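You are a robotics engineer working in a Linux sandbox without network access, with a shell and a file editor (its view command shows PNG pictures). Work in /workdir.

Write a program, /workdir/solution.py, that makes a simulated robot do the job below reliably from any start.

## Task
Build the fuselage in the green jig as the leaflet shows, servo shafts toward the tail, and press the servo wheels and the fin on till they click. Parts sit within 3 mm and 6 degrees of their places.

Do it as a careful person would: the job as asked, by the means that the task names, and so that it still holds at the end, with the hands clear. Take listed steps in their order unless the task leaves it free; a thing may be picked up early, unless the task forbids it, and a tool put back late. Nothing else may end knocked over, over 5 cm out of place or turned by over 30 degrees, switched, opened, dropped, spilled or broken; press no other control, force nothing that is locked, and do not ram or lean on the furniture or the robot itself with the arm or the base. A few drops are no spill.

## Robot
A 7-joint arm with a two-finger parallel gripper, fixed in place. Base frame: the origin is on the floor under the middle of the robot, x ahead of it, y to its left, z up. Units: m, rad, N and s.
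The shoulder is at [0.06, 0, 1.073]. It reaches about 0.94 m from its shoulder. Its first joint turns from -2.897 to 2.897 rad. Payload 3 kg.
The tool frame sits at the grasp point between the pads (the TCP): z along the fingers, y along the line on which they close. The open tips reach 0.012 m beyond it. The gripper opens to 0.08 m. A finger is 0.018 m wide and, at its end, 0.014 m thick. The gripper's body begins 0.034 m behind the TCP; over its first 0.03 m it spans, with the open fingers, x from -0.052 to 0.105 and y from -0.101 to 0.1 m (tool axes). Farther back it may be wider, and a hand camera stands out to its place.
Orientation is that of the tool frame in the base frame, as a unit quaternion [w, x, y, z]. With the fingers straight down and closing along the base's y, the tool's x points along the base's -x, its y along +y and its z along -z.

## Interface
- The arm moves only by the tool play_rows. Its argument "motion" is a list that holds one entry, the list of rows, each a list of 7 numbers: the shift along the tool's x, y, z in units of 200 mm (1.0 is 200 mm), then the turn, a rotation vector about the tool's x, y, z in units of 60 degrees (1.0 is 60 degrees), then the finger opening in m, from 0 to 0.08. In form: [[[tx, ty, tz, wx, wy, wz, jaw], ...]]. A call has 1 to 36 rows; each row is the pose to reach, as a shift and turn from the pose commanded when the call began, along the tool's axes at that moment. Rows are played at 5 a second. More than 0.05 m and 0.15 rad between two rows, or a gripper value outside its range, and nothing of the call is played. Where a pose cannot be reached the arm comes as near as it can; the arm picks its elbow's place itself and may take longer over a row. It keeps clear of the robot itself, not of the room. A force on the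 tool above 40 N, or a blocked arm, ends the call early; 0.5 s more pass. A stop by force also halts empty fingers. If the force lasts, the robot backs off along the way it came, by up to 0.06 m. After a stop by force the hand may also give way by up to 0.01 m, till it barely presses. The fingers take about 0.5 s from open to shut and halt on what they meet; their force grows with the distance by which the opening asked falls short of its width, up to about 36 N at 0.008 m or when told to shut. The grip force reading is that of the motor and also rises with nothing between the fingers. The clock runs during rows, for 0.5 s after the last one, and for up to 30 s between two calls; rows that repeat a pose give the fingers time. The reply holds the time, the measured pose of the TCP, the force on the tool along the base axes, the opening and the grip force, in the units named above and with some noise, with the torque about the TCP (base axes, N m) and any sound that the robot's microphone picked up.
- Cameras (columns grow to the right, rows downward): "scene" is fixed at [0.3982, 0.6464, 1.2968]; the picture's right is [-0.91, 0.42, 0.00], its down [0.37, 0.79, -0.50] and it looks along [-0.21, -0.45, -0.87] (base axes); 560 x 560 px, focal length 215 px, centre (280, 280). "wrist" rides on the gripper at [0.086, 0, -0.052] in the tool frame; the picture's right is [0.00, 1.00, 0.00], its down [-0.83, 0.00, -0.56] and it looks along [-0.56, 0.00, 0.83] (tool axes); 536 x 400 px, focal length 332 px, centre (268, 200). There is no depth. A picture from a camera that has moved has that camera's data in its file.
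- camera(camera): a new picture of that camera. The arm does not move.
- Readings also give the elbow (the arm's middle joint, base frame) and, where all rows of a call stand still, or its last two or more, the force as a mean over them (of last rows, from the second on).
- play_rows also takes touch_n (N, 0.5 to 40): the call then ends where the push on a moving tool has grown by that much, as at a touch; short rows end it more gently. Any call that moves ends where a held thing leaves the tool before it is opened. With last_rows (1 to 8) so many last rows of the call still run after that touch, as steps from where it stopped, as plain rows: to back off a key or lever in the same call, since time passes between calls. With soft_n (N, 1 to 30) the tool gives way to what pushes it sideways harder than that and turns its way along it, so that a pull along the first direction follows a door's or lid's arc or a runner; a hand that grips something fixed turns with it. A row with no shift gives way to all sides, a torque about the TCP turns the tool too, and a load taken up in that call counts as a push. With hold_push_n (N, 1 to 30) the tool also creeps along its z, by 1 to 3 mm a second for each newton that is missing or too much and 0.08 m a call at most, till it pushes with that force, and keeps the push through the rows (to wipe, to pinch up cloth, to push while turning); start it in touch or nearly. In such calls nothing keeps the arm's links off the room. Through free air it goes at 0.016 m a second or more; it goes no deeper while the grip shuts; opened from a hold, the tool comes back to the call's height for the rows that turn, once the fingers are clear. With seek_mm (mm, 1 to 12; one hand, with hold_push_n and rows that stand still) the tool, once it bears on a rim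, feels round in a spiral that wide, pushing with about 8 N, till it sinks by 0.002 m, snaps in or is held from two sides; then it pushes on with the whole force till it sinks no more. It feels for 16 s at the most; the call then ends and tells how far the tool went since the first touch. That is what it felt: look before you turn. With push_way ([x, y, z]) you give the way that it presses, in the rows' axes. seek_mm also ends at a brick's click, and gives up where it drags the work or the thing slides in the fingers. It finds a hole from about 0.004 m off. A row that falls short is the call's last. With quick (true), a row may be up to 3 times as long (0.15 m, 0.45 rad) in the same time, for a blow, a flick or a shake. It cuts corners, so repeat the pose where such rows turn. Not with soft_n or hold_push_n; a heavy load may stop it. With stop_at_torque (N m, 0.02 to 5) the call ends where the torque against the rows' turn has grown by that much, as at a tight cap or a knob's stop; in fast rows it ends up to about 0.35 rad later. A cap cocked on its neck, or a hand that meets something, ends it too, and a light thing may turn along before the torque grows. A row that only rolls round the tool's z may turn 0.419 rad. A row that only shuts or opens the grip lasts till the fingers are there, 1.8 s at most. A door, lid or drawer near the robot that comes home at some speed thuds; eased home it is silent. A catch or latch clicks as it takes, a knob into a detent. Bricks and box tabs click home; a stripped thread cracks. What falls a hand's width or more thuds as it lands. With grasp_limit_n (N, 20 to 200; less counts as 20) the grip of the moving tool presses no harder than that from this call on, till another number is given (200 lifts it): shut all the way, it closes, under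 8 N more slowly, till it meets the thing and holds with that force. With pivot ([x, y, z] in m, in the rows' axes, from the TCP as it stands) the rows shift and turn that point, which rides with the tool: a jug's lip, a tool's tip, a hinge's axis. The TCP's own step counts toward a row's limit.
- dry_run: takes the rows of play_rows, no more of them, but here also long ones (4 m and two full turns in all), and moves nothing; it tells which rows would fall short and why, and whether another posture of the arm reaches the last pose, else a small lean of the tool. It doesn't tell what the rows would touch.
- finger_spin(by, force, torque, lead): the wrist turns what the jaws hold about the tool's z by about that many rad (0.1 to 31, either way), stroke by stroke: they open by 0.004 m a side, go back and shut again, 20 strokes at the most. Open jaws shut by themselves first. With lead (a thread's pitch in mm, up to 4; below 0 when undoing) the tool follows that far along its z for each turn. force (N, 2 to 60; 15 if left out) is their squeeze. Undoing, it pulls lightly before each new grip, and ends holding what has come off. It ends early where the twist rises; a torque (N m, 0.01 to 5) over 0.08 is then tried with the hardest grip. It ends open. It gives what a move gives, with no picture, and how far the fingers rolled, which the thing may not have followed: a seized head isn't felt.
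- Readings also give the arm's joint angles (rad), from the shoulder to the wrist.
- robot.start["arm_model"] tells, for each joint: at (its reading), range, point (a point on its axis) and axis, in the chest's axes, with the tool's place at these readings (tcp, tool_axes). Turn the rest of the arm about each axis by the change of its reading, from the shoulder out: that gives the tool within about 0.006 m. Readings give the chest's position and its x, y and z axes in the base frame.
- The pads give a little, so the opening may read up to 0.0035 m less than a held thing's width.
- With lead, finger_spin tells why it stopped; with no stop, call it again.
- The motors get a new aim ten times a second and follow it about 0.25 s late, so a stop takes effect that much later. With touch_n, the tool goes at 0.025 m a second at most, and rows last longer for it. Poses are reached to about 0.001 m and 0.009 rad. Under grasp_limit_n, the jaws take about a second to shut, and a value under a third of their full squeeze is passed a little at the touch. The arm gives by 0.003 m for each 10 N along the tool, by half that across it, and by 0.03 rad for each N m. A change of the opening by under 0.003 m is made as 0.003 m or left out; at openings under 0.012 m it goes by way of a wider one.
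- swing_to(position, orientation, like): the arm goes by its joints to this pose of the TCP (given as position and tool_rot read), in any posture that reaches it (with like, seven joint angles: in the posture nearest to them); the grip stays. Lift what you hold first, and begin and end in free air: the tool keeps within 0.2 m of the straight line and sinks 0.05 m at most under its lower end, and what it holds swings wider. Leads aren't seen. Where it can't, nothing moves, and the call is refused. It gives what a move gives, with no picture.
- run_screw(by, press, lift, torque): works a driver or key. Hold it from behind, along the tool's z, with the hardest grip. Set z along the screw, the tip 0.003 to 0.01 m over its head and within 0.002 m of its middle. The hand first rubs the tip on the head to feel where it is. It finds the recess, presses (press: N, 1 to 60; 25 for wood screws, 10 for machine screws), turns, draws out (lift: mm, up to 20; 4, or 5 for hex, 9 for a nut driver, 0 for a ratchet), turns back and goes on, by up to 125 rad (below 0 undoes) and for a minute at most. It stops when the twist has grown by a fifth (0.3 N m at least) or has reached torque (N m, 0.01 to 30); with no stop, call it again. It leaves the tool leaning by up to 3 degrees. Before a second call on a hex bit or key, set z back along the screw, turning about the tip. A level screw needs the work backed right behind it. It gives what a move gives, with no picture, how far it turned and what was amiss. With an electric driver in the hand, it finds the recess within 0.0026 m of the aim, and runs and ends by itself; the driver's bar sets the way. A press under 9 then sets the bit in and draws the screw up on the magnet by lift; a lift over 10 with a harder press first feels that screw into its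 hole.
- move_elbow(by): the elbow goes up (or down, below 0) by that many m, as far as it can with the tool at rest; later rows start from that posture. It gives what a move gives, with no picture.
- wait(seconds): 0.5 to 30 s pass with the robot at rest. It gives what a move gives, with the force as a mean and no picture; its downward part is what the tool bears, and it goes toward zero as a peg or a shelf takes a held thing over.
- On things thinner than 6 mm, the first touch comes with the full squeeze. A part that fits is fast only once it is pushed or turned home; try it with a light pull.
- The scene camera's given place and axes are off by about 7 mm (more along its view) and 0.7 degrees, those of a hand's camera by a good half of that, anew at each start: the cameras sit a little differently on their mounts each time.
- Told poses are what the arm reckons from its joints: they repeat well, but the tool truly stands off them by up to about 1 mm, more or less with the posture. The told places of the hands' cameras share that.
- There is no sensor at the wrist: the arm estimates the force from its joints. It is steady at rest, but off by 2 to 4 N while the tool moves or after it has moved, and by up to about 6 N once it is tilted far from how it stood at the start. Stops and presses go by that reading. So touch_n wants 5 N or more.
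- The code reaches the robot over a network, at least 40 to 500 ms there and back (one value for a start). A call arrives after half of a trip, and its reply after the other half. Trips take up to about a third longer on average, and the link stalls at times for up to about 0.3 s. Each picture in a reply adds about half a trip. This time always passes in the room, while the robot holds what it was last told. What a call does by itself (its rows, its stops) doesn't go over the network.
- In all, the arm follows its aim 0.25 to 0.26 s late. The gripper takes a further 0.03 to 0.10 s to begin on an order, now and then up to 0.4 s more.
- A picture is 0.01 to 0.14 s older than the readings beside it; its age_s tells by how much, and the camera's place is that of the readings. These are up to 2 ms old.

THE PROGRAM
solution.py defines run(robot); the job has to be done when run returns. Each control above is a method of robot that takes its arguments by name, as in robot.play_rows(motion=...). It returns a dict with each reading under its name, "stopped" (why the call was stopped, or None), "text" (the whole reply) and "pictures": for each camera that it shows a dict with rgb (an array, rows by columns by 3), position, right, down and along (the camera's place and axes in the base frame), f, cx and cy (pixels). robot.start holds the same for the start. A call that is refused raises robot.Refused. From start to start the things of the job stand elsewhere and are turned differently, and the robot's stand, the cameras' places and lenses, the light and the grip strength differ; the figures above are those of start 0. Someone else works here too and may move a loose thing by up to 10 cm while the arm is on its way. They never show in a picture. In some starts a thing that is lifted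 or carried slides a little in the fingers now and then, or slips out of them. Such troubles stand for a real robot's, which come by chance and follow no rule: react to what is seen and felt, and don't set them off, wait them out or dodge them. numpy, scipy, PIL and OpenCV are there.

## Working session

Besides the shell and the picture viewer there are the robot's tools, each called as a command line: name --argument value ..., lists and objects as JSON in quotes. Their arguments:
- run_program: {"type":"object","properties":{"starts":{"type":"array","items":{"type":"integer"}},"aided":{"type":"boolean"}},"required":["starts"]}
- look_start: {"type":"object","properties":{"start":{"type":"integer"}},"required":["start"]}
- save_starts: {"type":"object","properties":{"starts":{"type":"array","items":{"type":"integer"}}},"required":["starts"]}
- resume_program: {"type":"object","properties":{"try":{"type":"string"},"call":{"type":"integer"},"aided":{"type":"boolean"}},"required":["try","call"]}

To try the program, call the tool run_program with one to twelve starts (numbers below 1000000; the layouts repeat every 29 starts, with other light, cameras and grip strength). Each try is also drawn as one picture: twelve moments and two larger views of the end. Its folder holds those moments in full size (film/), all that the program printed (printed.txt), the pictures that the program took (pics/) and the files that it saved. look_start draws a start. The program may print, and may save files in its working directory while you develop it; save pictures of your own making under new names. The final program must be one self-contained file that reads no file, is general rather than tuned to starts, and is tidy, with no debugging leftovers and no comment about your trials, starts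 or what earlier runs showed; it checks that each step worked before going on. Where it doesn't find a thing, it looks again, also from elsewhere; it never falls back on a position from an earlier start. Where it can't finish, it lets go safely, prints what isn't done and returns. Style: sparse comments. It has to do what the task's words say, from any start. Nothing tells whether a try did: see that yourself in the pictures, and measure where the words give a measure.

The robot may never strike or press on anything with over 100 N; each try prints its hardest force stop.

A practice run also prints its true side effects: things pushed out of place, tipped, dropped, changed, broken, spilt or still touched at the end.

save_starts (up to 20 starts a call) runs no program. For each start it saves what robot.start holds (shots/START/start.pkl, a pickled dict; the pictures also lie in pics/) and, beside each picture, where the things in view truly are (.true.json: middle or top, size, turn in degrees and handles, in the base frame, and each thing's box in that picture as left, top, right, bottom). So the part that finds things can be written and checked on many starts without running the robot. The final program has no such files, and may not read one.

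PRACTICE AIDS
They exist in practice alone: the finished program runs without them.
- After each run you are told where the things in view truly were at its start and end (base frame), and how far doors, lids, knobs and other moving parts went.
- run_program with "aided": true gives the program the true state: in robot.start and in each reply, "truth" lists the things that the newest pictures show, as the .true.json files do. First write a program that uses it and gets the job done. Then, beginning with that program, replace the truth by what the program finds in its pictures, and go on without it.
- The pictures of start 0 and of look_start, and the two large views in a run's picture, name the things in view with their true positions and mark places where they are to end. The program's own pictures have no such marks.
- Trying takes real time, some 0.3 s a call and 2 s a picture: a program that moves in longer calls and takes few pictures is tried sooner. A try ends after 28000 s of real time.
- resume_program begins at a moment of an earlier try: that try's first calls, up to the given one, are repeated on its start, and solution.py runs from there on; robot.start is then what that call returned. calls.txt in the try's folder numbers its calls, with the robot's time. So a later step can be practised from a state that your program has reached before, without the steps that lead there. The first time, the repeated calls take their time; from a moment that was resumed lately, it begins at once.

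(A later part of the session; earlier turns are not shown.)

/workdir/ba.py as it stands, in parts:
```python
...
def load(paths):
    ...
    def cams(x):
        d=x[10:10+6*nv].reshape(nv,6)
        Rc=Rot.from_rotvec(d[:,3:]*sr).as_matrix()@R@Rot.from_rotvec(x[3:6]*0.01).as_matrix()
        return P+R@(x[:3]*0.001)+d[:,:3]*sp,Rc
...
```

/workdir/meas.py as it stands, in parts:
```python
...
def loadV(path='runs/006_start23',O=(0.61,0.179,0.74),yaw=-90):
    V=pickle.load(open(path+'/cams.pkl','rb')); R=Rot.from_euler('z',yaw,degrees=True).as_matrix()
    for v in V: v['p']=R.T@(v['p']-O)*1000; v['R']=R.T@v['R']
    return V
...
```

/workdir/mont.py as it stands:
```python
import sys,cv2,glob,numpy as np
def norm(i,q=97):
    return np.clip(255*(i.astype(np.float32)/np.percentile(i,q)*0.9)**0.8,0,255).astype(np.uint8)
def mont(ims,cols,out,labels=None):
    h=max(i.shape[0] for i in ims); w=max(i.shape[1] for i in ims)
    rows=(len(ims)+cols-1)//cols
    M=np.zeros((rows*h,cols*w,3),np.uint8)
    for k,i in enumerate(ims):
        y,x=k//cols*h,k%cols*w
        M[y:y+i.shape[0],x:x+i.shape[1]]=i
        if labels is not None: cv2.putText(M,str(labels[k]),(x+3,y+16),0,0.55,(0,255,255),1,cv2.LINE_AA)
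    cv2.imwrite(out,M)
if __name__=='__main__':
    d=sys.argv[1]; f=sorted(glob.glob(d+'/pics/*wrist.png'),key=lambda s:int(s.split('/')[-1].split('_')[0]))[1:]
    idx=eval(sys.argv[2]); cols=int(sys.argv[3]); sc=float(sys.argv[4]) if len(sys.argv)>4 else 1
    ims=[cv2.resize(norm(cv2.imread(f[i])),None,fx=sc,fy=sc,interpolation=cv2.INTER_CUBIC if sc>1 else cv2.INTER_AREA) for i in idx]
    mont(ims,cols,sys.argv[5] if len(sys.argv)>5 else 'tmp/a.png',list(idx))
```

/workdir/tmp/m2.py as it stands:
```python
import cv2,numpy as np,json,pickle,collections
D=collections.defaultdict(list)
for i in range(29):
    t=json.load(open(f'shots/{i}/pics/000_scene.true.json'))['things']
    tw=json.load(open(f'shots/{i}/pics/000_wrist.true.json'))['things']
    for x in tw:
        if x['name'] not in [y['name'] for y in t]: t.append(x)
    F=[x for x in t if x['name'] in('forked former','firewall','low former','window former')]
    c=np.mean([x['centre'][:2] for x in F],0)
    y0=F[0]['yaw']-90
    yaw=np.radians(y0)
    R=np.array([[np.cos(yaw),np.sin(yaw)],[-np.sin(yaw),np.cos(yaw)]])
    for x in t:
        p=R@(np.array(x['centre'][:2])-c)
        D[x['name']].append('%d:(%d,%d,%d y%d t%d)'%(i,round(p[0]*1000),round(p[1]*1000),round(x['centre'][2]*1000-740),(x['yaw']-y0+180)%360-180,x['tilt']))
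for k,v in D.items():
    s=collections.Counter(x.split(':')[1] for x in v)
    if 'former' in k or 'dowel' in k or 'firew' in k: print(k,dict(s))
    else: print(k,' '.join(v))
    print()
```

View /workdir/tmp/a.png

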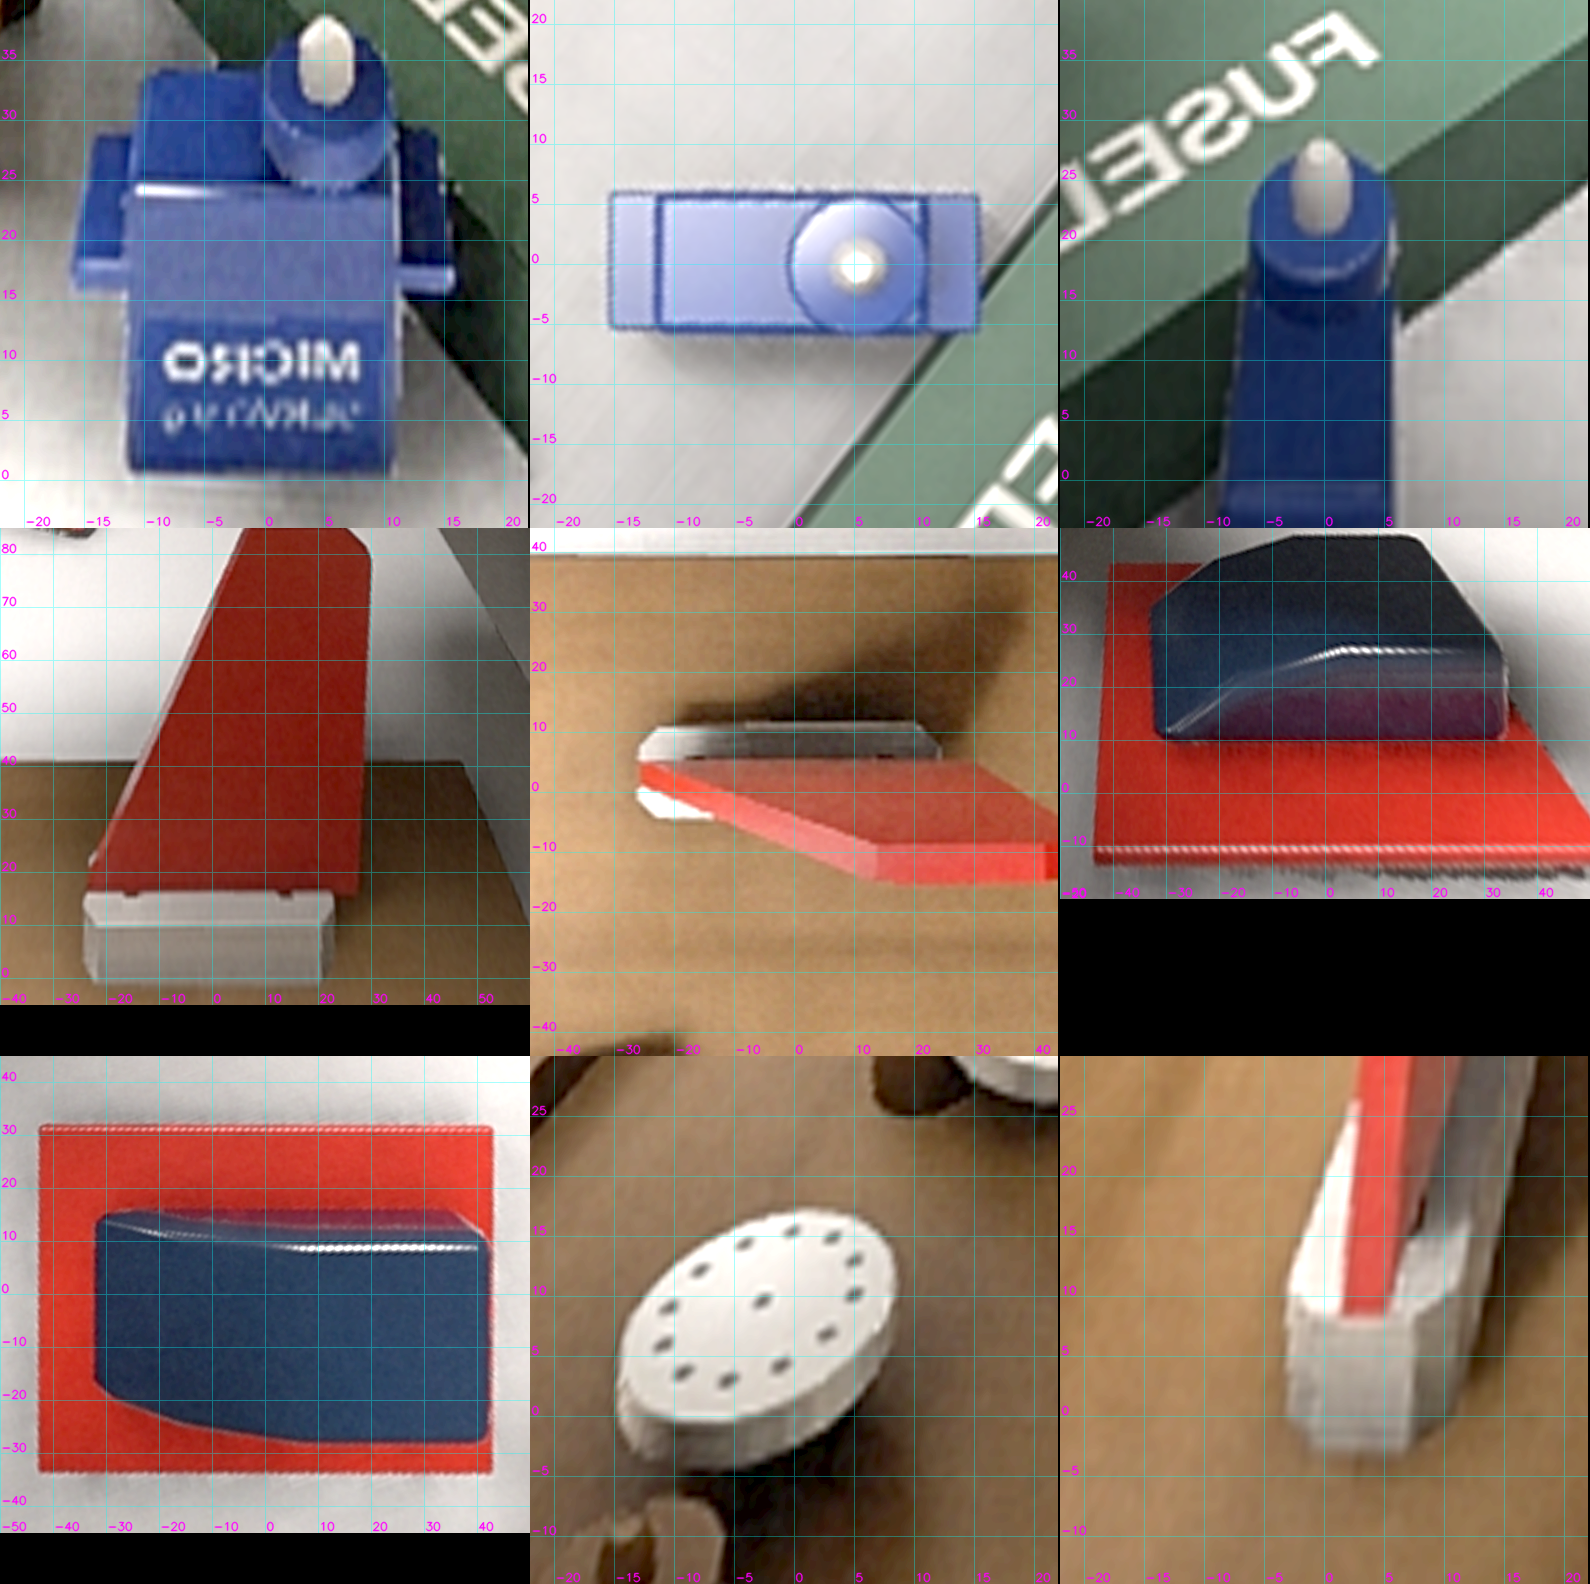

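```bash
cd /workdir
mkdir -p src; cat > src/a_geometry.py <<'E'
"""Builds the model fuselage in its jig.

Lengths are in mm. Poses are 4x4 matrices, mostly in the jig's frame: x from the
nose slot to the tail, y toward the rack of formers, z up from the table.
"""
import itertools
import math

import cv2
import numpy as np
from scipy.spatial import cKDTree
from scipy.spatial.transform import Rotation

EX, EY, EZ = np.eye(3)
DEG = math.pi / 180


# ---------------------------------------------------------------- poses

def unit(v):
    v = np.asarray(v, float)
    return v / np.maximum(np.linalg.norm(v, axis=-1, keepdims=True), 1e-12)


def rotation(vector):
    return cv2.Rodrigues(np.asarray(vector, float))[0]


def rotvec(matrix):
    return Rotation.from_matrix(matrix[:3, :3]).as_rotvec()


def pose(position=(0, 0, 0), axes=np.eye(3)):
    T = np.eye(4)
    T[:3, :3] = axes
    T[:3, 3] = position
    return T


def shift(x=0.0, y=0.0, z=0.0):
    return pose((x, y, z))


def turn(axis, degrees):
    return pose(axes=rotation(np.asarray(axis) * degrees * DEG))


def inv(T):
    return pose(-T[:3, :3].T @ T[:3, 3], T[:3, :3].T)


def apply(T, points):
    return np.asarray(points, float) @ T[:3, :3].T + T[:3, 3]


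def nudged(T, step):
    """T moved by a shift and a rotation vector along its own axes."""
    return T @ pose(step[:3], rotation(step[3:]))


def difference(A, B):
    """The step that takes A to B."""
    D = inv(A) @ B
    return np.r_[D[:3, 3], rotvec(D)]


def apart(A, B):
    d = difference(A, B)
    return np.linalg.norm(d[:3]), np.linalg.norm(d[3:]) / DEG


def heading(T):
    return math.atan2(T[1, 0], T[0, 0]) / DEG


def stiffness(mm, degrees):
    """Information matrix of a pose that is known this well."""
    sigma = np.r_[np.broadcast_to(mm, 3), np.broadcast_to(degrees, 3) * DEG]
    return np.diag(1 / sigma ** 2)


# ---------------------------------------------------------------- solids

PRISM_AXES = {'x': np.array([EY, EZ, EX]).T, 'y': np.array([EX, EZ, EY]).T, 'z': np.eye(3)}


def rect(u0, u1, v0, v1):
    return [(u0, v0), (u1, v0), (u1, v1), (u0, v1)]


def octagon(u0, u1, v0, v1, cut):
    return [(u0 + cut, v0), (u1 - cut, v0), (u1, v0 + cut), (u1, v1 - cut),
            (u1 - cut, v1), (u0 + cut, v1), (u0, v1 - cut), (u0, v0 + cut)]


def circle(u, v, radius, n=20):
    a = np.arange(n) * 2 * math.pi / n
    return np.c_[u + radius * np.cos(a), v + radius * np.sin(a)]


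def mirrored(half):
    return list(half) + [(-u, v) for u, v in reversed(half)]


class Prism:
    """An outline with holes, drawn out along one axis; its edges may be rounded."""

    def __init__(self, paint, axis, lo, hi, outline, holes=(), radius=0.0):
        self.paint, self.lo, self.hi, self.radius = paint, lo, hi, radius
        self.axes = PRISM_AXES[axis]
        rings = []
        for k, ring in enumerate([outline, *holes]):
            ring = np.array(ring, float)
            after = np.roll(ring, -1, 0)
            area = (ring[:, 0] * after[:, 1] - ring[:, 1] * after[:, 0]).sum()
            rings.append(ring if (area > 0) == (k == 0) else ring[::-1])
        self.a = np.vstack(rings)
        self.b = np.vstack([np.roll(r, -1, 0) for r in rings])
        self.normal = unit(self.b - self.a) @ np.array([[0, -1], [1, 0]])
        before = np.vstack([np.roll(r, 1, 0) for r in rings])
        self.normal_before = unit(self.a - before) @ np.array([[0, -1], [1, 0]])
        self.low = np.r_[self.a.min(0), lo]
        self.high = np.r_[self.a.max(0), hi]
        self.corners = np.array(list(itertools.product(*zip(self.low, self.high)))) @ self.axes.T

    def lift(self, uv, w):
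        return np.c_[uv, np.broadcast_to(w, len(uv))] @ self.axes.T

    def edges(self):
        """Per edge: both ends and the normals of the two faces that meet there."""
        a0, a1 = self.lift(self.a, self.lo), self.lift(self.a, self.hi)
        b0, b1 = self.lift(self.b, self.lo), self.lift(self.b, self.hi)
        side, cap = self.lift(self.normal, 0), self.lift(0 * self.a, 1)
        return np.stack([np.vstack([a0, a1, a0]), np.vstack([b0, b1, a1]), np.vstack([side] * 3),
                         np.vstack([-cap, cap, self.lift(self.normal_before, 0)])], 1)

    def covers(self, uv):
        a, b = self.a[None], self.b[None]
        u, v = uv[:, None, 0], uv[:, None, 1]
        spans = (a[..., 1] > v) != (b[..., 1] > v)
        slope = (b[..., 0] - a[..., 0]) / (b[..., 1] - a[..., 1] + 1e-12)
        return (spans & (u < a[..., 0] + (v - a[..., 1]) * slope)).sum(1) % 2 == 1

    def contains(self, points):
        p = points @ self.axes
        inside = ((p > self.low) & (p < self.high)).all(1)
        inside[inside] = self.covers(p[inside, :2])
        return inside

    def surface(self, gap):
        """Points and normals all over the faces."""
        def spaced(lo, hi):
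            n = max(1, round((hi - lo) / gap))
            return lo + (np.arange(n) + 0.5) / n * (hi - lo)

        grid = np.array(list(itertools.product(*map(spaced, self.low[:2], self.high[:2]))))
        grid = grid[self.covers(grid)]
        points = [self.lift(grid, self.lo), self.lift(grid, self.hi)]
        normals = [self.lift(0 * grid, -1), self.lift(0 * grid, 1)]
        for a, b, n in zip(self.a, self.b, self.normal):
            length = np.linalg.norm(b - a)
            s, w = (m.ravel() for m in np.meshgrid(spaced(0, length), spaced(self.lo, self.hi)))
            points.append(self.lift(a + s[:, None] * (b - a) / length, w))
            normals.append(self.lift(np.tile(n, (len(s), 1)), 0))
        return np.vstack(points), np.vstack(normals)

    def hides(self, points, eye, slack):
        """Which points lie more than slack behind the solid, seen from the eye."""
        p, e = points @ self.axes, eye @ self.axes
        ray = e - p
        first = (slack + self.radius) / np.linalg.norm(ray, axis=1)
        hidden = np.zeros(len(p), bool)
        if not self.lo <= e[2] <= self.hi:
            t = (np.clip(e[2], self.lo, self.hi) - p[:, 2]) / (ray[:, 2] + 1e-12)
            hidden = (t > first) & (t < 1)
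            hidden[hidden] = self.covers(p[hidden, :2] + t[hidden, None] * ray[hidden, :2])
        front = ((e[:2] - self.a) * self.normal).sum(1) > 0
        a, n, along = self.a[front], self.normal[front], (self.b - self.a)[front]
        t = ((a * n).sum(1) - p[:, :2] @ n.T) / (ray[:, :2] @ n.T + 1e-12)
        w = p[:, 2:] + t * ray[:, 2:]
        s = (p[:, :2] @ along.T + t * (ray[:, :2] @ along.T) - (a * along).sum(1)) / (along ** 2).sum(1)
        crossing = (t > first[:, None]) & (t < 1) & (w > self.lo) & (w < self.hi) & (s >= 0) & (s <= 1)
        return hidden | crossing.any(1)


def box(paint, x0, x1, y0, y1, z0, z1, radius=0.0):
    return Prism(paint, 'z', z0, z1, rect(x0, x1, y0, y1), radius=radius)


def post(paint, x, y, radius, z0, z1, n=20):
    return Prism(paint, 'z', z0, z1, circle(x, y, radius, n))


class Shape:
    """A rigid set of prisms, with sample points on its edges and faces."""

    def __init__(self, prisms, gap=2.0):
        self.prisms = prisms
        owner = np.concatenate([[k] * 3 * len(p.a) for k, p in enumerate(prisms)])
        edges = np.vstack([p.edges() for p in prisms])
        length = np.linalg.norm(edges[:, 1] - edges[:, 0], axis=1)
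        count = np.maximum(1, np.round(length / gap)).astype(int)
        self.edge = np.repeat(np.arange(len(edges)), count)
        self.part_way = np.concatenate([(np.arange(n) + 0.5) / n for n in count])
        a, b, self.n1, self.n2 = edges[self.edge].transpose(1, 0, 2)
        self.points = a + self.part_way[:, None] * (b - a)
        self.tangent = unit(b - a)
        self.length = length[self.edge]
        self.share = (length / count / gap)[self.edge]
        self.radius = np.array([p.radius for p in prisms])[owner[self.edge]]
        self.paint = np.array([p.paint for p in prisms])[owner[self.edge]]
        self.bend = (self.n1 * self.n2).sum(1)
        self.corners = edges[:, 0]
        self.low, self.high = self.corners.min(0), self.corners.max(0)
        self.middle = (self.low + self.high) / 2
        faces = [p.surface(gap * 1.25) for p in prisms]
        skin, normal = (np.vstack(column) for column in zip(*faces))
        paint = np.concatenate([[p.paint] * len(f[0]) for p, f in zip(prisms, faces)])
        bare = ~self.contains(skin + 0.1 * normal)
        self.skin, self.skin_normal, self.skin_paint = skin[bare], normal[bare], paint[bare]
        self.cloud = np.vstack([self.skin, self.points[self.bend < 0.9]])

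    def contains(self, points):
        return np.any([p.contains(points) for p in self.prisms], 0)
E
cat > src/c_edges.py <<'E'


# ---------------------------------------------------------------- pictures

class View:
    """A picture, the pose of its camera, and the bodies of the hand that show in it."""

    def __init__(self, picture, camera, hand=()):
        self.rgb = np.asarray(picture['rgb'])
        self.f = picture['f']
        self.centre = np.array([picture['cx'], picture['cy']]) - 0.5
        self.size = np.array(self.rgb.shape[1::-1])
        self.camera = camera
        self.hand = list(hand)
        self.smooth = cv2.GaussianBlur(self.rgb.astype(np.float32), (0, 0), 0.6)

    def project(self, points):
        c = (points - self.camera[:3, 3]) @ self.camera[:3, :3]
        return c[..., :2] / np.maximum(c[..., 2:], 1e-3) * self.f + self.centre

    def rays(self, pixels):
        flat = (np.asarray(pixels, float) - self.centre) / self.f
        return np.concatenate([flat, np.ones_like(flat[..., :1])], -1) @ self.camera[:3, :3].T

    def at_height(self, pixels, z):
        rays, eye = self.rays(pixels), self.camera[:3, 3]
        return eye + rays * (z - eye[2]) / np.minimum(rays[..., 2:], -1e-3)

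    def inside(self, pixels, border=3):
        return ((pixels > border) & (pixels < self.size - 1 - border)).all(-1)

    def visible(self, points, bodies, slack=0.4):
        """Which points are in the picture and not behind one of the (shape, pose) bodies."""
        pixels = self.project(points)
        shown = self.inside(pixels)
        for shape, T in [(s, self.camera @ T) for s, T in self.hand] + list(bodies):
            back = inv(T)
            eye, local = apply(back, self.camera[:3, 3]), apply(back, points)
            for prism in shape.prisms:
                outline = self.project(apply(T, prism.corners))
                near = shown & ((pixels >= outline.min(0)) & (pixels <= outline.max(0))).all(1)
                if near.any():
                    shown[near] = ~prism.hides(local[near], eye, slack)
        return shown


def sample(image, pixels):
    flat = pixels.reshape(len(pixels), -1, 2).astype(np.float32)
    values = cv2.remap(image, flat, None, cv2.INTER_LINEAR, borderMode=cv2.BORDER_REPLICATE)
    return values.reshape(pixels.shape[:-1] + image.shape[2:])


def contours(shape, eye, creases=True):
    """The edge samples that face an eye: indices, points, and whether they are on the rim."""
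    sight = unit(eye - shape.points)
    d1, d2 = (shape.n1 * sight).sum(1), (shape.n2 * sight).sum(1)
    rim = (d1 > 0) != (d2 > 0)
    crease = (d1 > 0.08) & (d2 > 0.08) & (shape.bend < 0.87) & creases
    index = np.flatnonzero(rim | crease)
    rim, radius = rim[index], shape.radius[index, None]
    both = (shape.n1 + shape.n2)[index] / (1 + shape.bend[index, None])
    out = unit(np.cross(shape.tangent[index], sight[index]))
    out *= np.where((out * both).sum(1) < 0, -1, 1)[:, None]
    points = shape.points[index] + radius * (np.where(rim[:, None], out, unit(both)) - both)
    return index, points, out, rim


class Trace:
    """Where a body's edges should be in a view, and the steps in colour found near them."""

    def __init__(self, view, shape, T, others=(), most=700):
        self.view = view
        index, points, out, rim = contours(shape, apply(inv(T), view.camera[:3, 3]))
        placed = apply(T, points)
        pixels = view.project(placed)
        along = view.project(placed + shape.tangent[index] @ T[:3, :3].T * 0.1) - pixels
        keep = view.inside(pixels) & (np.linalg.norm(along, axis=1) * 10 * shape.length[index] > 1.5)
        self.stride = 1 + int(keep.sum() // (2 * most))
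        keep &= np.arange(len(keep)) % self.stride == 0
        keep[keep] = view.visible(placed[keep], [(shape, T), *others])
        self.index, self.points, self.rim = index[keep], points[keep], rim[keep]
        self.pixels, self.along = pixels[keep], unit(along[keep])
        self.normal = self.along @ np.array([[0, -1], [1, 0]])
        outward = view.project(placed[keep] + out[keep] @ T[:3, :3].T * 0.1) - self.pixels
        self.normal *= np.where((self.normal * outward).sum(1) < 0, -1, 1)[:, None]
        self.paint = shape.paint[self.index]
        self.weight = np.minimum(shape.share[self.index], 1) * np.where(self.rim, 1, 0.5)

    def __len__(self):
        return len(self.index)

    def search(self, reach, peaks=4):
        """Finds the clearest steps in colour across each edge sample."""
        offsets = np.arange(-reach - 1.5, reach + 1.6, 0.5)
        line = self.pixels[:, None] + offsets[:, None] * self.normal[:, None]
        left, mid, right = (sample(self.view.smooth, line + s * self.along[:, None]) for s in (-1.3, 0, 1.3))
        colour = (left + mid + right) / 3
        slope = np.linalg.norm(colour[:, 2:] - colour[:, :-2], axis=2)
        sideways = np.linalg.norm(left - right, axis=2)[:, 2:-2] / 2.6
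        a, b, c = slope[:, :-2], slope[:, 1:-1], slope[:, 2:]
        contrast = b / (colour[:, 2:-2].mean(2) + 25)
        strength = contrast ** 2 / (contrast ** 2 + 0.09 ** 2) * b ** 2 / (b ** 2 + 6 * sideways ** 2 + 4)
        strength *= (b > a) & (b >= c) & self.view.inside(line[:, 2:-2], 1)
        place = offsets[2:-2] + 0.25 * (a - c) / np.minimum(a + c - 2 * b, -1e-6)
        best = np.argsort(-strength * (1 + contrast) / (1 + (offsets[2:-2] / reach) ** 2), axis=1)[:, :peaks]
        self.found = np.clip(np.take_along_axis(place, best, 1), -reach - 1, reach + 1)
        self.strength = np.take_along_axis(strength, best, 1)

    def match(self, T, spread):
        """Per sample: the distance to the likeliest step, and how much it counts."""
        moved = ((self.view.project(apply(T, self.points)) - self.pixels) * self.normal).sum(1)
        gaps = self.found - moved[:, None]
        likely = self.strength * np.exp(-0.5 * (gaps / spread) ** 2)
        total = likely.sum(1)
        self.fit = likely.max(1)
        return (likely * gaps).sum(1) / (total + 1e-9), self.weight * total / (total + 0.25)

    def jacobian(self, T):
        """Pixels across each edge for a step of the body along its own axes."""
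        to_camera = inv(self.view.camera) @ T
        c = apply(to_camera, self.points)
        depth = c[:, 2:]
        gain = np.c_[self.normal, -(self.normal * c[:, :2] / depth).sum(1)] * self.view.f / depth
        gain = gain @ to_camera[:3, :3]
        return np.c_[gain, np.cross(self.points, gain)]


class Fit:
    """A body's pose, refined till its edges lie on those in the views."""

    def __init__(self, shape, guess, views, others=(), prior=None, reaches=(8, 4, 2.5), start=None):
        prior = stiffness(10, 10) if prior is None else prior
        self.pose = T = guess if start is None else start
        self.score, self.samples, self.information = 0.0, 0.0, np.zeros((6, 6))
        for reach in reaches:
            self.traces = [t for t in (Trace(v, shape, T, others) for v in views) if len(t) > 3]
            if not self.traces:
                return
            for trace in self.traces:
                trace.search(reach)
            for spread in np.geomspace(reach / 2, max(reach / 5, 0.6), 6):
                H, g = np.zeros((6, 6)), np.zeros(6)
                for trace in self.traces:
                    gap, weight = trace.match(T, spread)
                    J = trace.jacobian(T)
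                    weighted = J.T * weight / (0.5 + spread) ** 2
                    H += weighted @ J
                    g += weighted @ gap
                T = nudged(T, np.linalg.solve(H + prior, 1.3 * g + prior @ difference(T, guess)))
        for trace in self.traces:
            trace.match(T, 0.9)
        self.pose, self.information = T, H
        self.samples = sum(t.weight.sum() for t in self.traces)
        self.score = sum(t.weight @ t.fit for t in self.traces) / self.samples
E
cat > pfit.py <<'E'
# parametric model fit on calibrated survey pictures
import sys,pickle
for f in ('a_geometry','c_edges'): exec(open(f'/workdir/src/{f}.py').read())
from mont import mont,norm
def views_from(path,O,yaw):
    V=pickle.load(open(path+'/cams.pkl','rb')); J=pose(O)@turn(EZ,yaw); out=[]
    for v in V:
        w=View(v,inv(J)@pose(v['p']*1000,v['R']),[(Shape([box('x',-95,-33,22,70,60,75),box('x',33,95,22,70,60,75)],10),np.eye(4))]); out.append(w)
    return out
def draw(view,bodies,s=3,crop=None,others=(),col=(0,255,0)):
    im=cv2.resize(norm(view.rgb[...,::-1]),None,fx=s,fy=s,interpolation=cv2.INTER_CUBIC); allp=[]
    for k,(sh,T) in enumerate(bodies):
        t=Trace(view,sh,T,[b for j,b in enumerate(bodies) if j!=k]+list(others),most=5000)
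        for p,a,r in zip(t.pixels,t.along,t.rim):
            q=(p+.5)*s-.5; allp.append(q)
            cv2.line(im,tuple(((q-a*1.6)*16).astype(int)),tuple(((q+a*1.6)*16).astype(int)),col if r else (0,255,255),1,cv2.LINE_AA,4)
    if crop and allp:
        c=(np.min(allp,0)+np.max(allp,0))/2; w,h=(crop,crop) if np.isscalar(crop) else crop
        x=int(np.clip(c[0]-w/2,0,max(im.shape[1]-w,0))); y=int(np.clip(c[1]-h/2,0,max(im.shape[0]-h,0))); im=im[y:y+h,x:x+w]
    return im
def pfit(make,P,inst,others=(),free_pose=True,reaches=(5,4,3,2.5,2,2),fixed=(),gap=1.5,cams=False):
    # make(**P)->prisms ; inst: list of [T,views,prior]
    names=[k for k in P if k not in fixed]; P=dict(P); P0=dict(P); n=len(names)
    for reach in reaches:
        sh=Shape(make(**P),gap)
        E0=np.vstack([p.edges() for p in sh.prisms]); D=[]
        for k in names:
            E=np.vstack([p.edges() for p in make(**{**P,k:P[k]+0.01})]); d=(E-E0)[sh.edge]/0.01
            D.append(d[:,0]+sh.part_way[:,None]*(d[:,1]-d[:,0]))
        D=np.array(D).reshape(n,len(sh.edge),3); N=n+6*len(inst); H=np.zeros((N,N)); g=np.zeros(N); sc=[]
        for i,(T,views,prior) in enumerate(inst):
            for v in views:
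                t=Trace(v,sh,T,others,most=3000)
                if len(t)<4: continue
                t.search(reach); gp,w=t.match(T,reach/3); Jp=t.jacobian(T); J=np.zeros((len(t),N))
                J[:,:n]=np.einsum('knj,nj->nk',D[:,t.index],Jp[:,:3]); J[:,n+6*i:n+6*i+6]=Jp
                H+=J.T*w@J; g+=J.T*w@gp; sc.append(t.fit.mean())
            H[n+6*i:n+6*i+6,n+6*i:n+6*i+6]+=prior
        H[:n,:n]+=np.eye(n)*0.3; g[:n]+=0.3*np.array([P0[k]-P[k] for k in names])
        x=np.linalg.solve(H,g*1.2)
        for k,d in zip(names,x): P[k]+=d
        for i in range(len(inst)): inst[i][0]=nudged(inst[i][0],x[n+6*i:n+6*i+6])
    sd=np.sqrt(np.diag(np.linalg.inv(H)))
    print(' '.join('%s=%.2f%s'%(k,P[k],'?' if s>0.4 else '') for k,s in zip(names,sd)),'| score %.2f'%np.mean(sc))
    for T,_,_ in inst: print('   at',T[:3,3].round(2),Rotation.from_matrix(T[:3,:3]).as_euler('ZYX',degrees=True).round(2))
    return Shape(make(**P),gap),P
E
cat > tmp/t.py <<'E'
exec(open('pfit.py').read())
V=views_from('runs/006_start23',(610-105,179+153.5,741),-90)
def jig(x0=-30,x1=500,w=52,h=16,fw=28.5,fh=19,g0=3.8,g1=3.8,bx0=7.5,bx1=84.5,bw=18,bh=29,bt=6.5,rx0=115.5,rx1=156.5,rw=15,rh=29,rt=6.5,sl=2.9,sw=20,
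        tx0=400.5,tx1=416.5,tw=20,th=50,tn=5.5,tz=38,cx0=453,cx1=477,cw=12,ch=38):
    P=[Prism('green','z',0,h,rect(x0,x1,-w,w),[rect(x-sl,x+sl,-sw,sw) for x in (0,90,180,270)])]
    P+=[box('floor',x+g0,x+90-g1,-fw,fw,h,fh) for x in (0,90,180)]
    P+=[Prism('foam','z',fh,bh,rect(bx0,bx1,-bw,bw),[rect(bx0+bt,bx1-bt,-bw+bt,bw-bt)])]
    P+=[Prism('foam','z',fh,rh,rect(rx0,rx1,-rw,rw),[rect(rx0+rt,rx1-rt,-rw+rt,rw-rt)])]
    P+=[Prism('green','x',tx0,tx1,mirrored([(tw,h),(tw,th),(tn+2,th),(tn,th-3),(tn,tz)])),box('green',cx0,cx1,-cw,cw,h,ch)]
    return P
import inspect
def defaults(f): return {k:v.default for k,v in inspect.signature(f).parameters.items()}
I=[[np.eye(4),V[0:25]+[V[i] for i in (37,49,50,51,52,53,54,55)],stiffness(10,10)]]
sh,P=pfit(jig,defaults(jig),I,fixed=('h','g1'),reaches=(8,6,5,4,3,2.5,2,2))
mont([draw(V[i],[(sh,I[0][0])],1.5) for i in (7,10,21,13)],2,'tmp/a.png')
E
time python3 tmp/t.py
```

```text
x0=-29.88 x1=500.41 w=52.01 fw=28.47 fh=18.99 g0=4.21 bx0=7.10 bx1=83.16 bw=17.97 bh=28.00 bt=6.16 rx0=115.24 rx1=155.14 rw=14.98 rh=27.99 rt=6.17 sl=2.88 sw=19.92 tx0=402.29 tx1=418.37 tw=20.00 th=47.05 tn=5.40 tz=38.04 cx0=453.57 cx1=477.12 cw=11.70 ch=37.69 | score 0.74
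   at [-0.42  0.17 -0.4 ] [ 0.   -0.01 -0.02]
real	0m3.490s
user	0m5.949s
sys	0m0.292s
```

View /workdir/tmp/a.png

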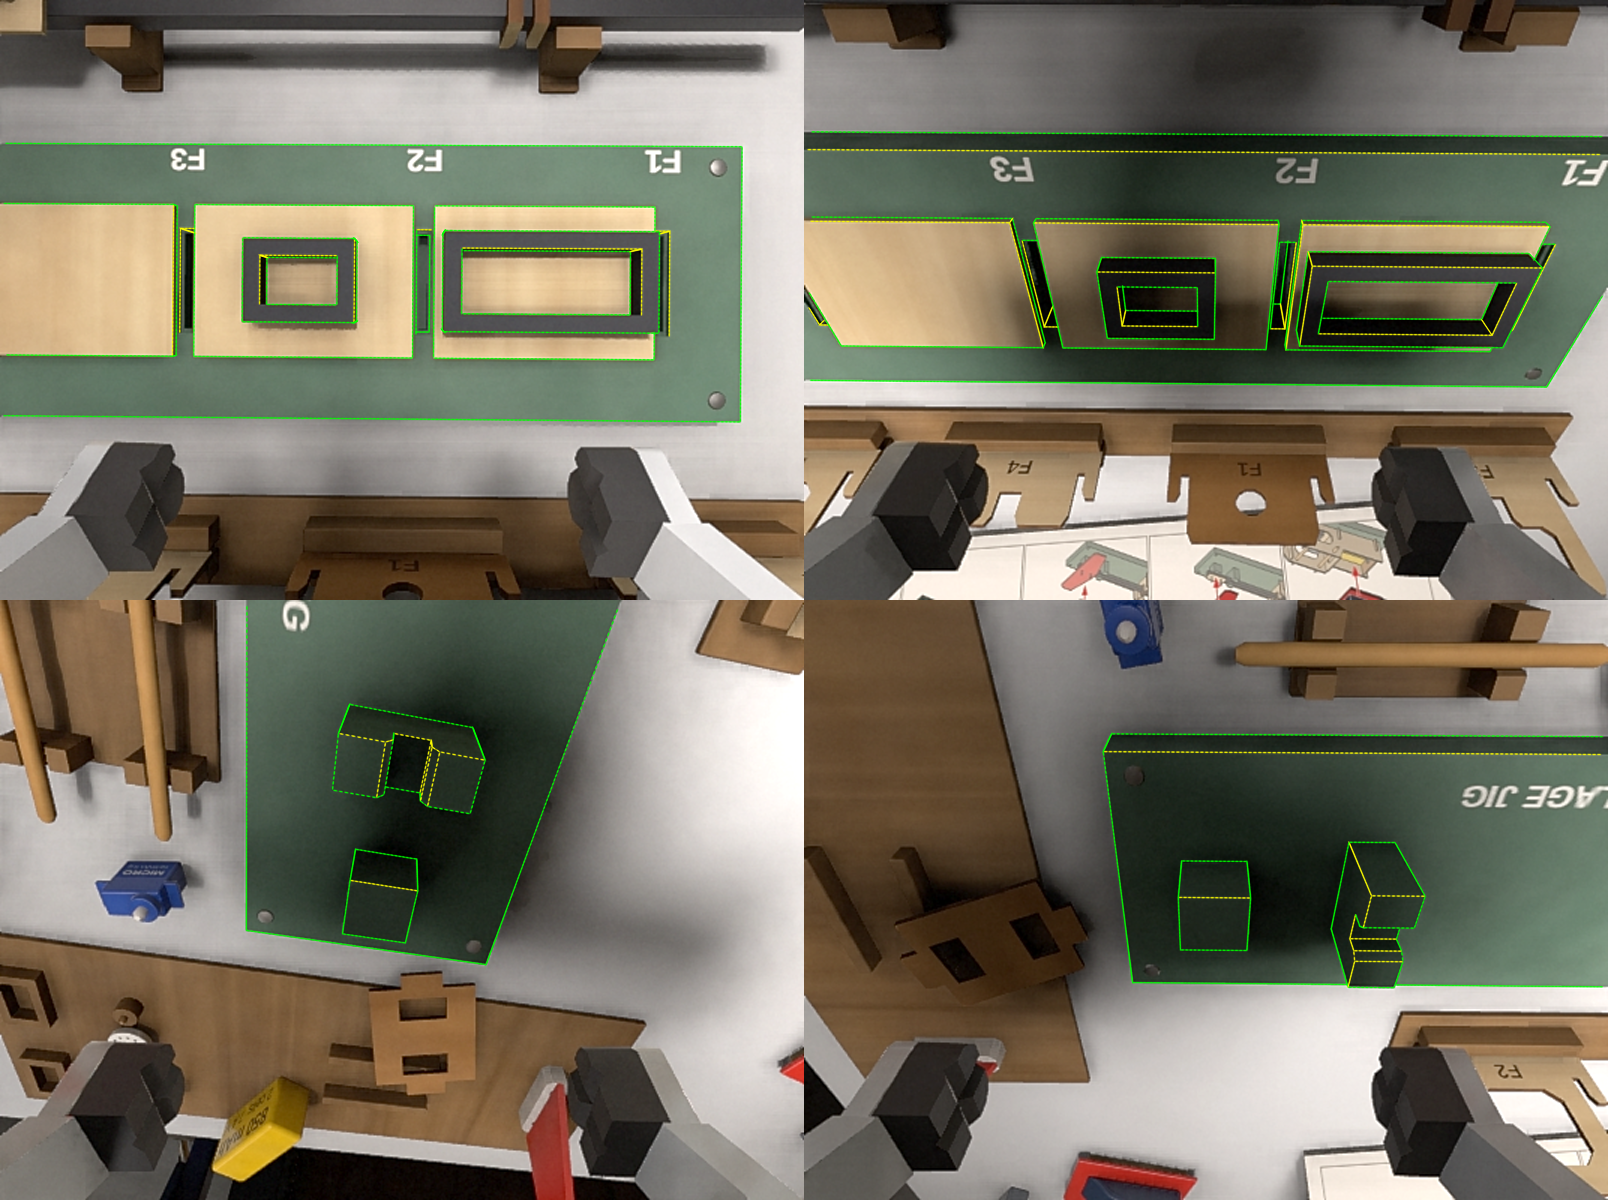

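```bash
cd /workdir; cat >> pfit.py <<'E'
import inspect
def defaults(f): return {k:v.default for k,v in inspect.signature(f).parameters.items()}
def V23(): return views_from('runs/006_start23',(505.17,332.75,740.6),-90)
E
cat > tmp/t.py <<'E'
exec(open('pfit.py').read())
V=V23(); LOCK=stiffness(1e-3,1e-3); FREE=stiffness(10,10)
def frack(x0=-70,x1=376,y=105,w=18,h=4,cx=-15,p=112,cw=38,ct=8,ch=14,gap=1.8):
    P=[box('rack',x0,x1,y-w,y+w,0,h)]
    for k in range(4):
        x=cx+p*k; P+=[box('rack',x-cw,x+cw,y-ct,y-gap,h,ch),box('rack',x-cw,x+cw,y+gap,y+ct,h,ch)]
    return P
def srack(xa=32,xb=202,w=8,y0=-215,y1=-80,h=4,ya=-198,yb=-153,ow=10,iw=1.9,sh=18,yc=-98,bw=13,bi=5.6,bh=27,bz=21):
    P=[]
    for x in (xa,xb):
        P.append(box('rack',x-w,x+w,y0,y1,0,h))
        for y in (ya,yb): P+=[box('rack',x-w,x+w,y-ow,y-iw,h,sh),box('rack',x-w,x+w,y+iw,y+ow,h,sh)]
        P.append(Prism('rack','x',x-w,x+w,[(yc+u,v) for u,v in mirrored([(bw,h),(bw,bh),(bi,bh),(bi,bz)])]))
    return P
def drack(x=410,w=30,y0=-132,y1=-68,h=4,xi=22,ya=-120,yb=-80,ow=11,iw=3.5,th=21,tz=16):
    P=[box('rack',x-w,x+w,y0,y1,0,h)]
    for a,b in((x-w,x-xi),(x+xi,x+w)):
        for y in (ya,yb): P.append(Prism('rack','x',a,b,[(y+u,v) for u,v in mirrored([(ow,h),(ow,th),(iw,th),(iw,tz)])]))
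    return P
def trails(xa=366,xb=454,w=4,y0=-218,y1=-152,h=12):
    return [box('rack',x-w,x+w,y0,y1,0,h) for x in (xa,xb)]
def board(x0=535,x1=665,y0=-185,y1=150,h=4,sa=570,sb=630,sy=-162,sw=17,sd=11.5,st=5,sh=12,pa=570,pb=630,py=-110,pr=6,ph=12,ra=582,rb=618,rw=2.5,r0=-8,r1=54,rh=14):
    P=[box('rack',x0,x1,y0,y1,0,h)]
    P+=[Prism('rack','z',h,sh,rect(x-sw,x+sw,sy-sd,sy+sd),[rect(x-sw+st,x+sw-st,sy-sd+st,sy+sd-st)]) for x in (sa,sb)]
    P+=[post('rack',x,py,pr,h,ph) for x in (pa,pb)]
    P+=[box('rack',x-rw,x+rw,r0,r1,h,rh) for x in (ra,rb)]
    return P
ims=[]
for f,ids,show in((frack,[0,1,4,5,6,7,8,9,10,11,12,13,14,15,16,17,18,19,20,22,23,24,25],(18,12)),(srack,[0,1,5,6,7,8,15,16,17,18,19,20,26,27,28,52,53,54,55],(55,17)),(drack,[1,2,3,4,5,12,13,14,21,30,31,32,49],(30,49)),(trails,[1,2,30,31,32],(32,)),(board,[2,3,13,14,21,33,34,35,36,37,38,39,40,46,47,48],(48,38))):
    I=[[np.eye(4),[V[i] for i in ids],LOCK]]
    sh,P=pfit(f,defaults(f),I,reaches=(10,8,8,6,5,4,3,2.5,2,2))
    ims+=[draw(V[i],[(sh,I[0][0])],1.5,(560,500)) for i in show]
mont(ims,3,'tmp/a.png')
E
time python3 tmp/t.py | grep -v "   at"
```

```text
x0=-64.99 x1=369.89 y=104.80 w=17.47 h=3.45 cx=-15.09 p=112.10 cw=37.83 ct=10.01 ch=14.05 gap=0.40 | score 0.52
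xa=35.02 xb=205.12 w=7.99 y0=-214.77 y1=-78.28 h=3.16 ya=-198.01 yb=-153.14 ow=12.90 iw=2.34 sh=19.78 yc=-98.05 bw=13.98 bi=6.59 bh=26.14 bz=21.59 | score 0.38
x=410.15 w=30.17 y0=-134.84 y1=-65.37 h=4.21 xi=21.98 ya=-120.07 yb=-80.06 ow=11.03 iw=3.38 th=19.98 tz=19.52 | score 0.47
xa=365.10 xb=455.13 w=3.77 y0=-219.78 y1=-150.21 h=11.51 | score 0.26
x0=535.62 x1=664.76 y0=-184.83 y1=149.73 h=3.75 sa=570.18 sb=632.06 sy=-162.15 sw=16.70 sd=11.00 st=4.42 sh=11.23 pa=570.21 pb=632.14 py=-112.15 pr=5.88 ph=11.94 ra=582.13 rb=618.14 rw=2.67 r0=-9.95 r1=49.53 rh=13.54 | score 0.53
real	0m6.550s
user	0m7.883s
sys	0m0.259s
```

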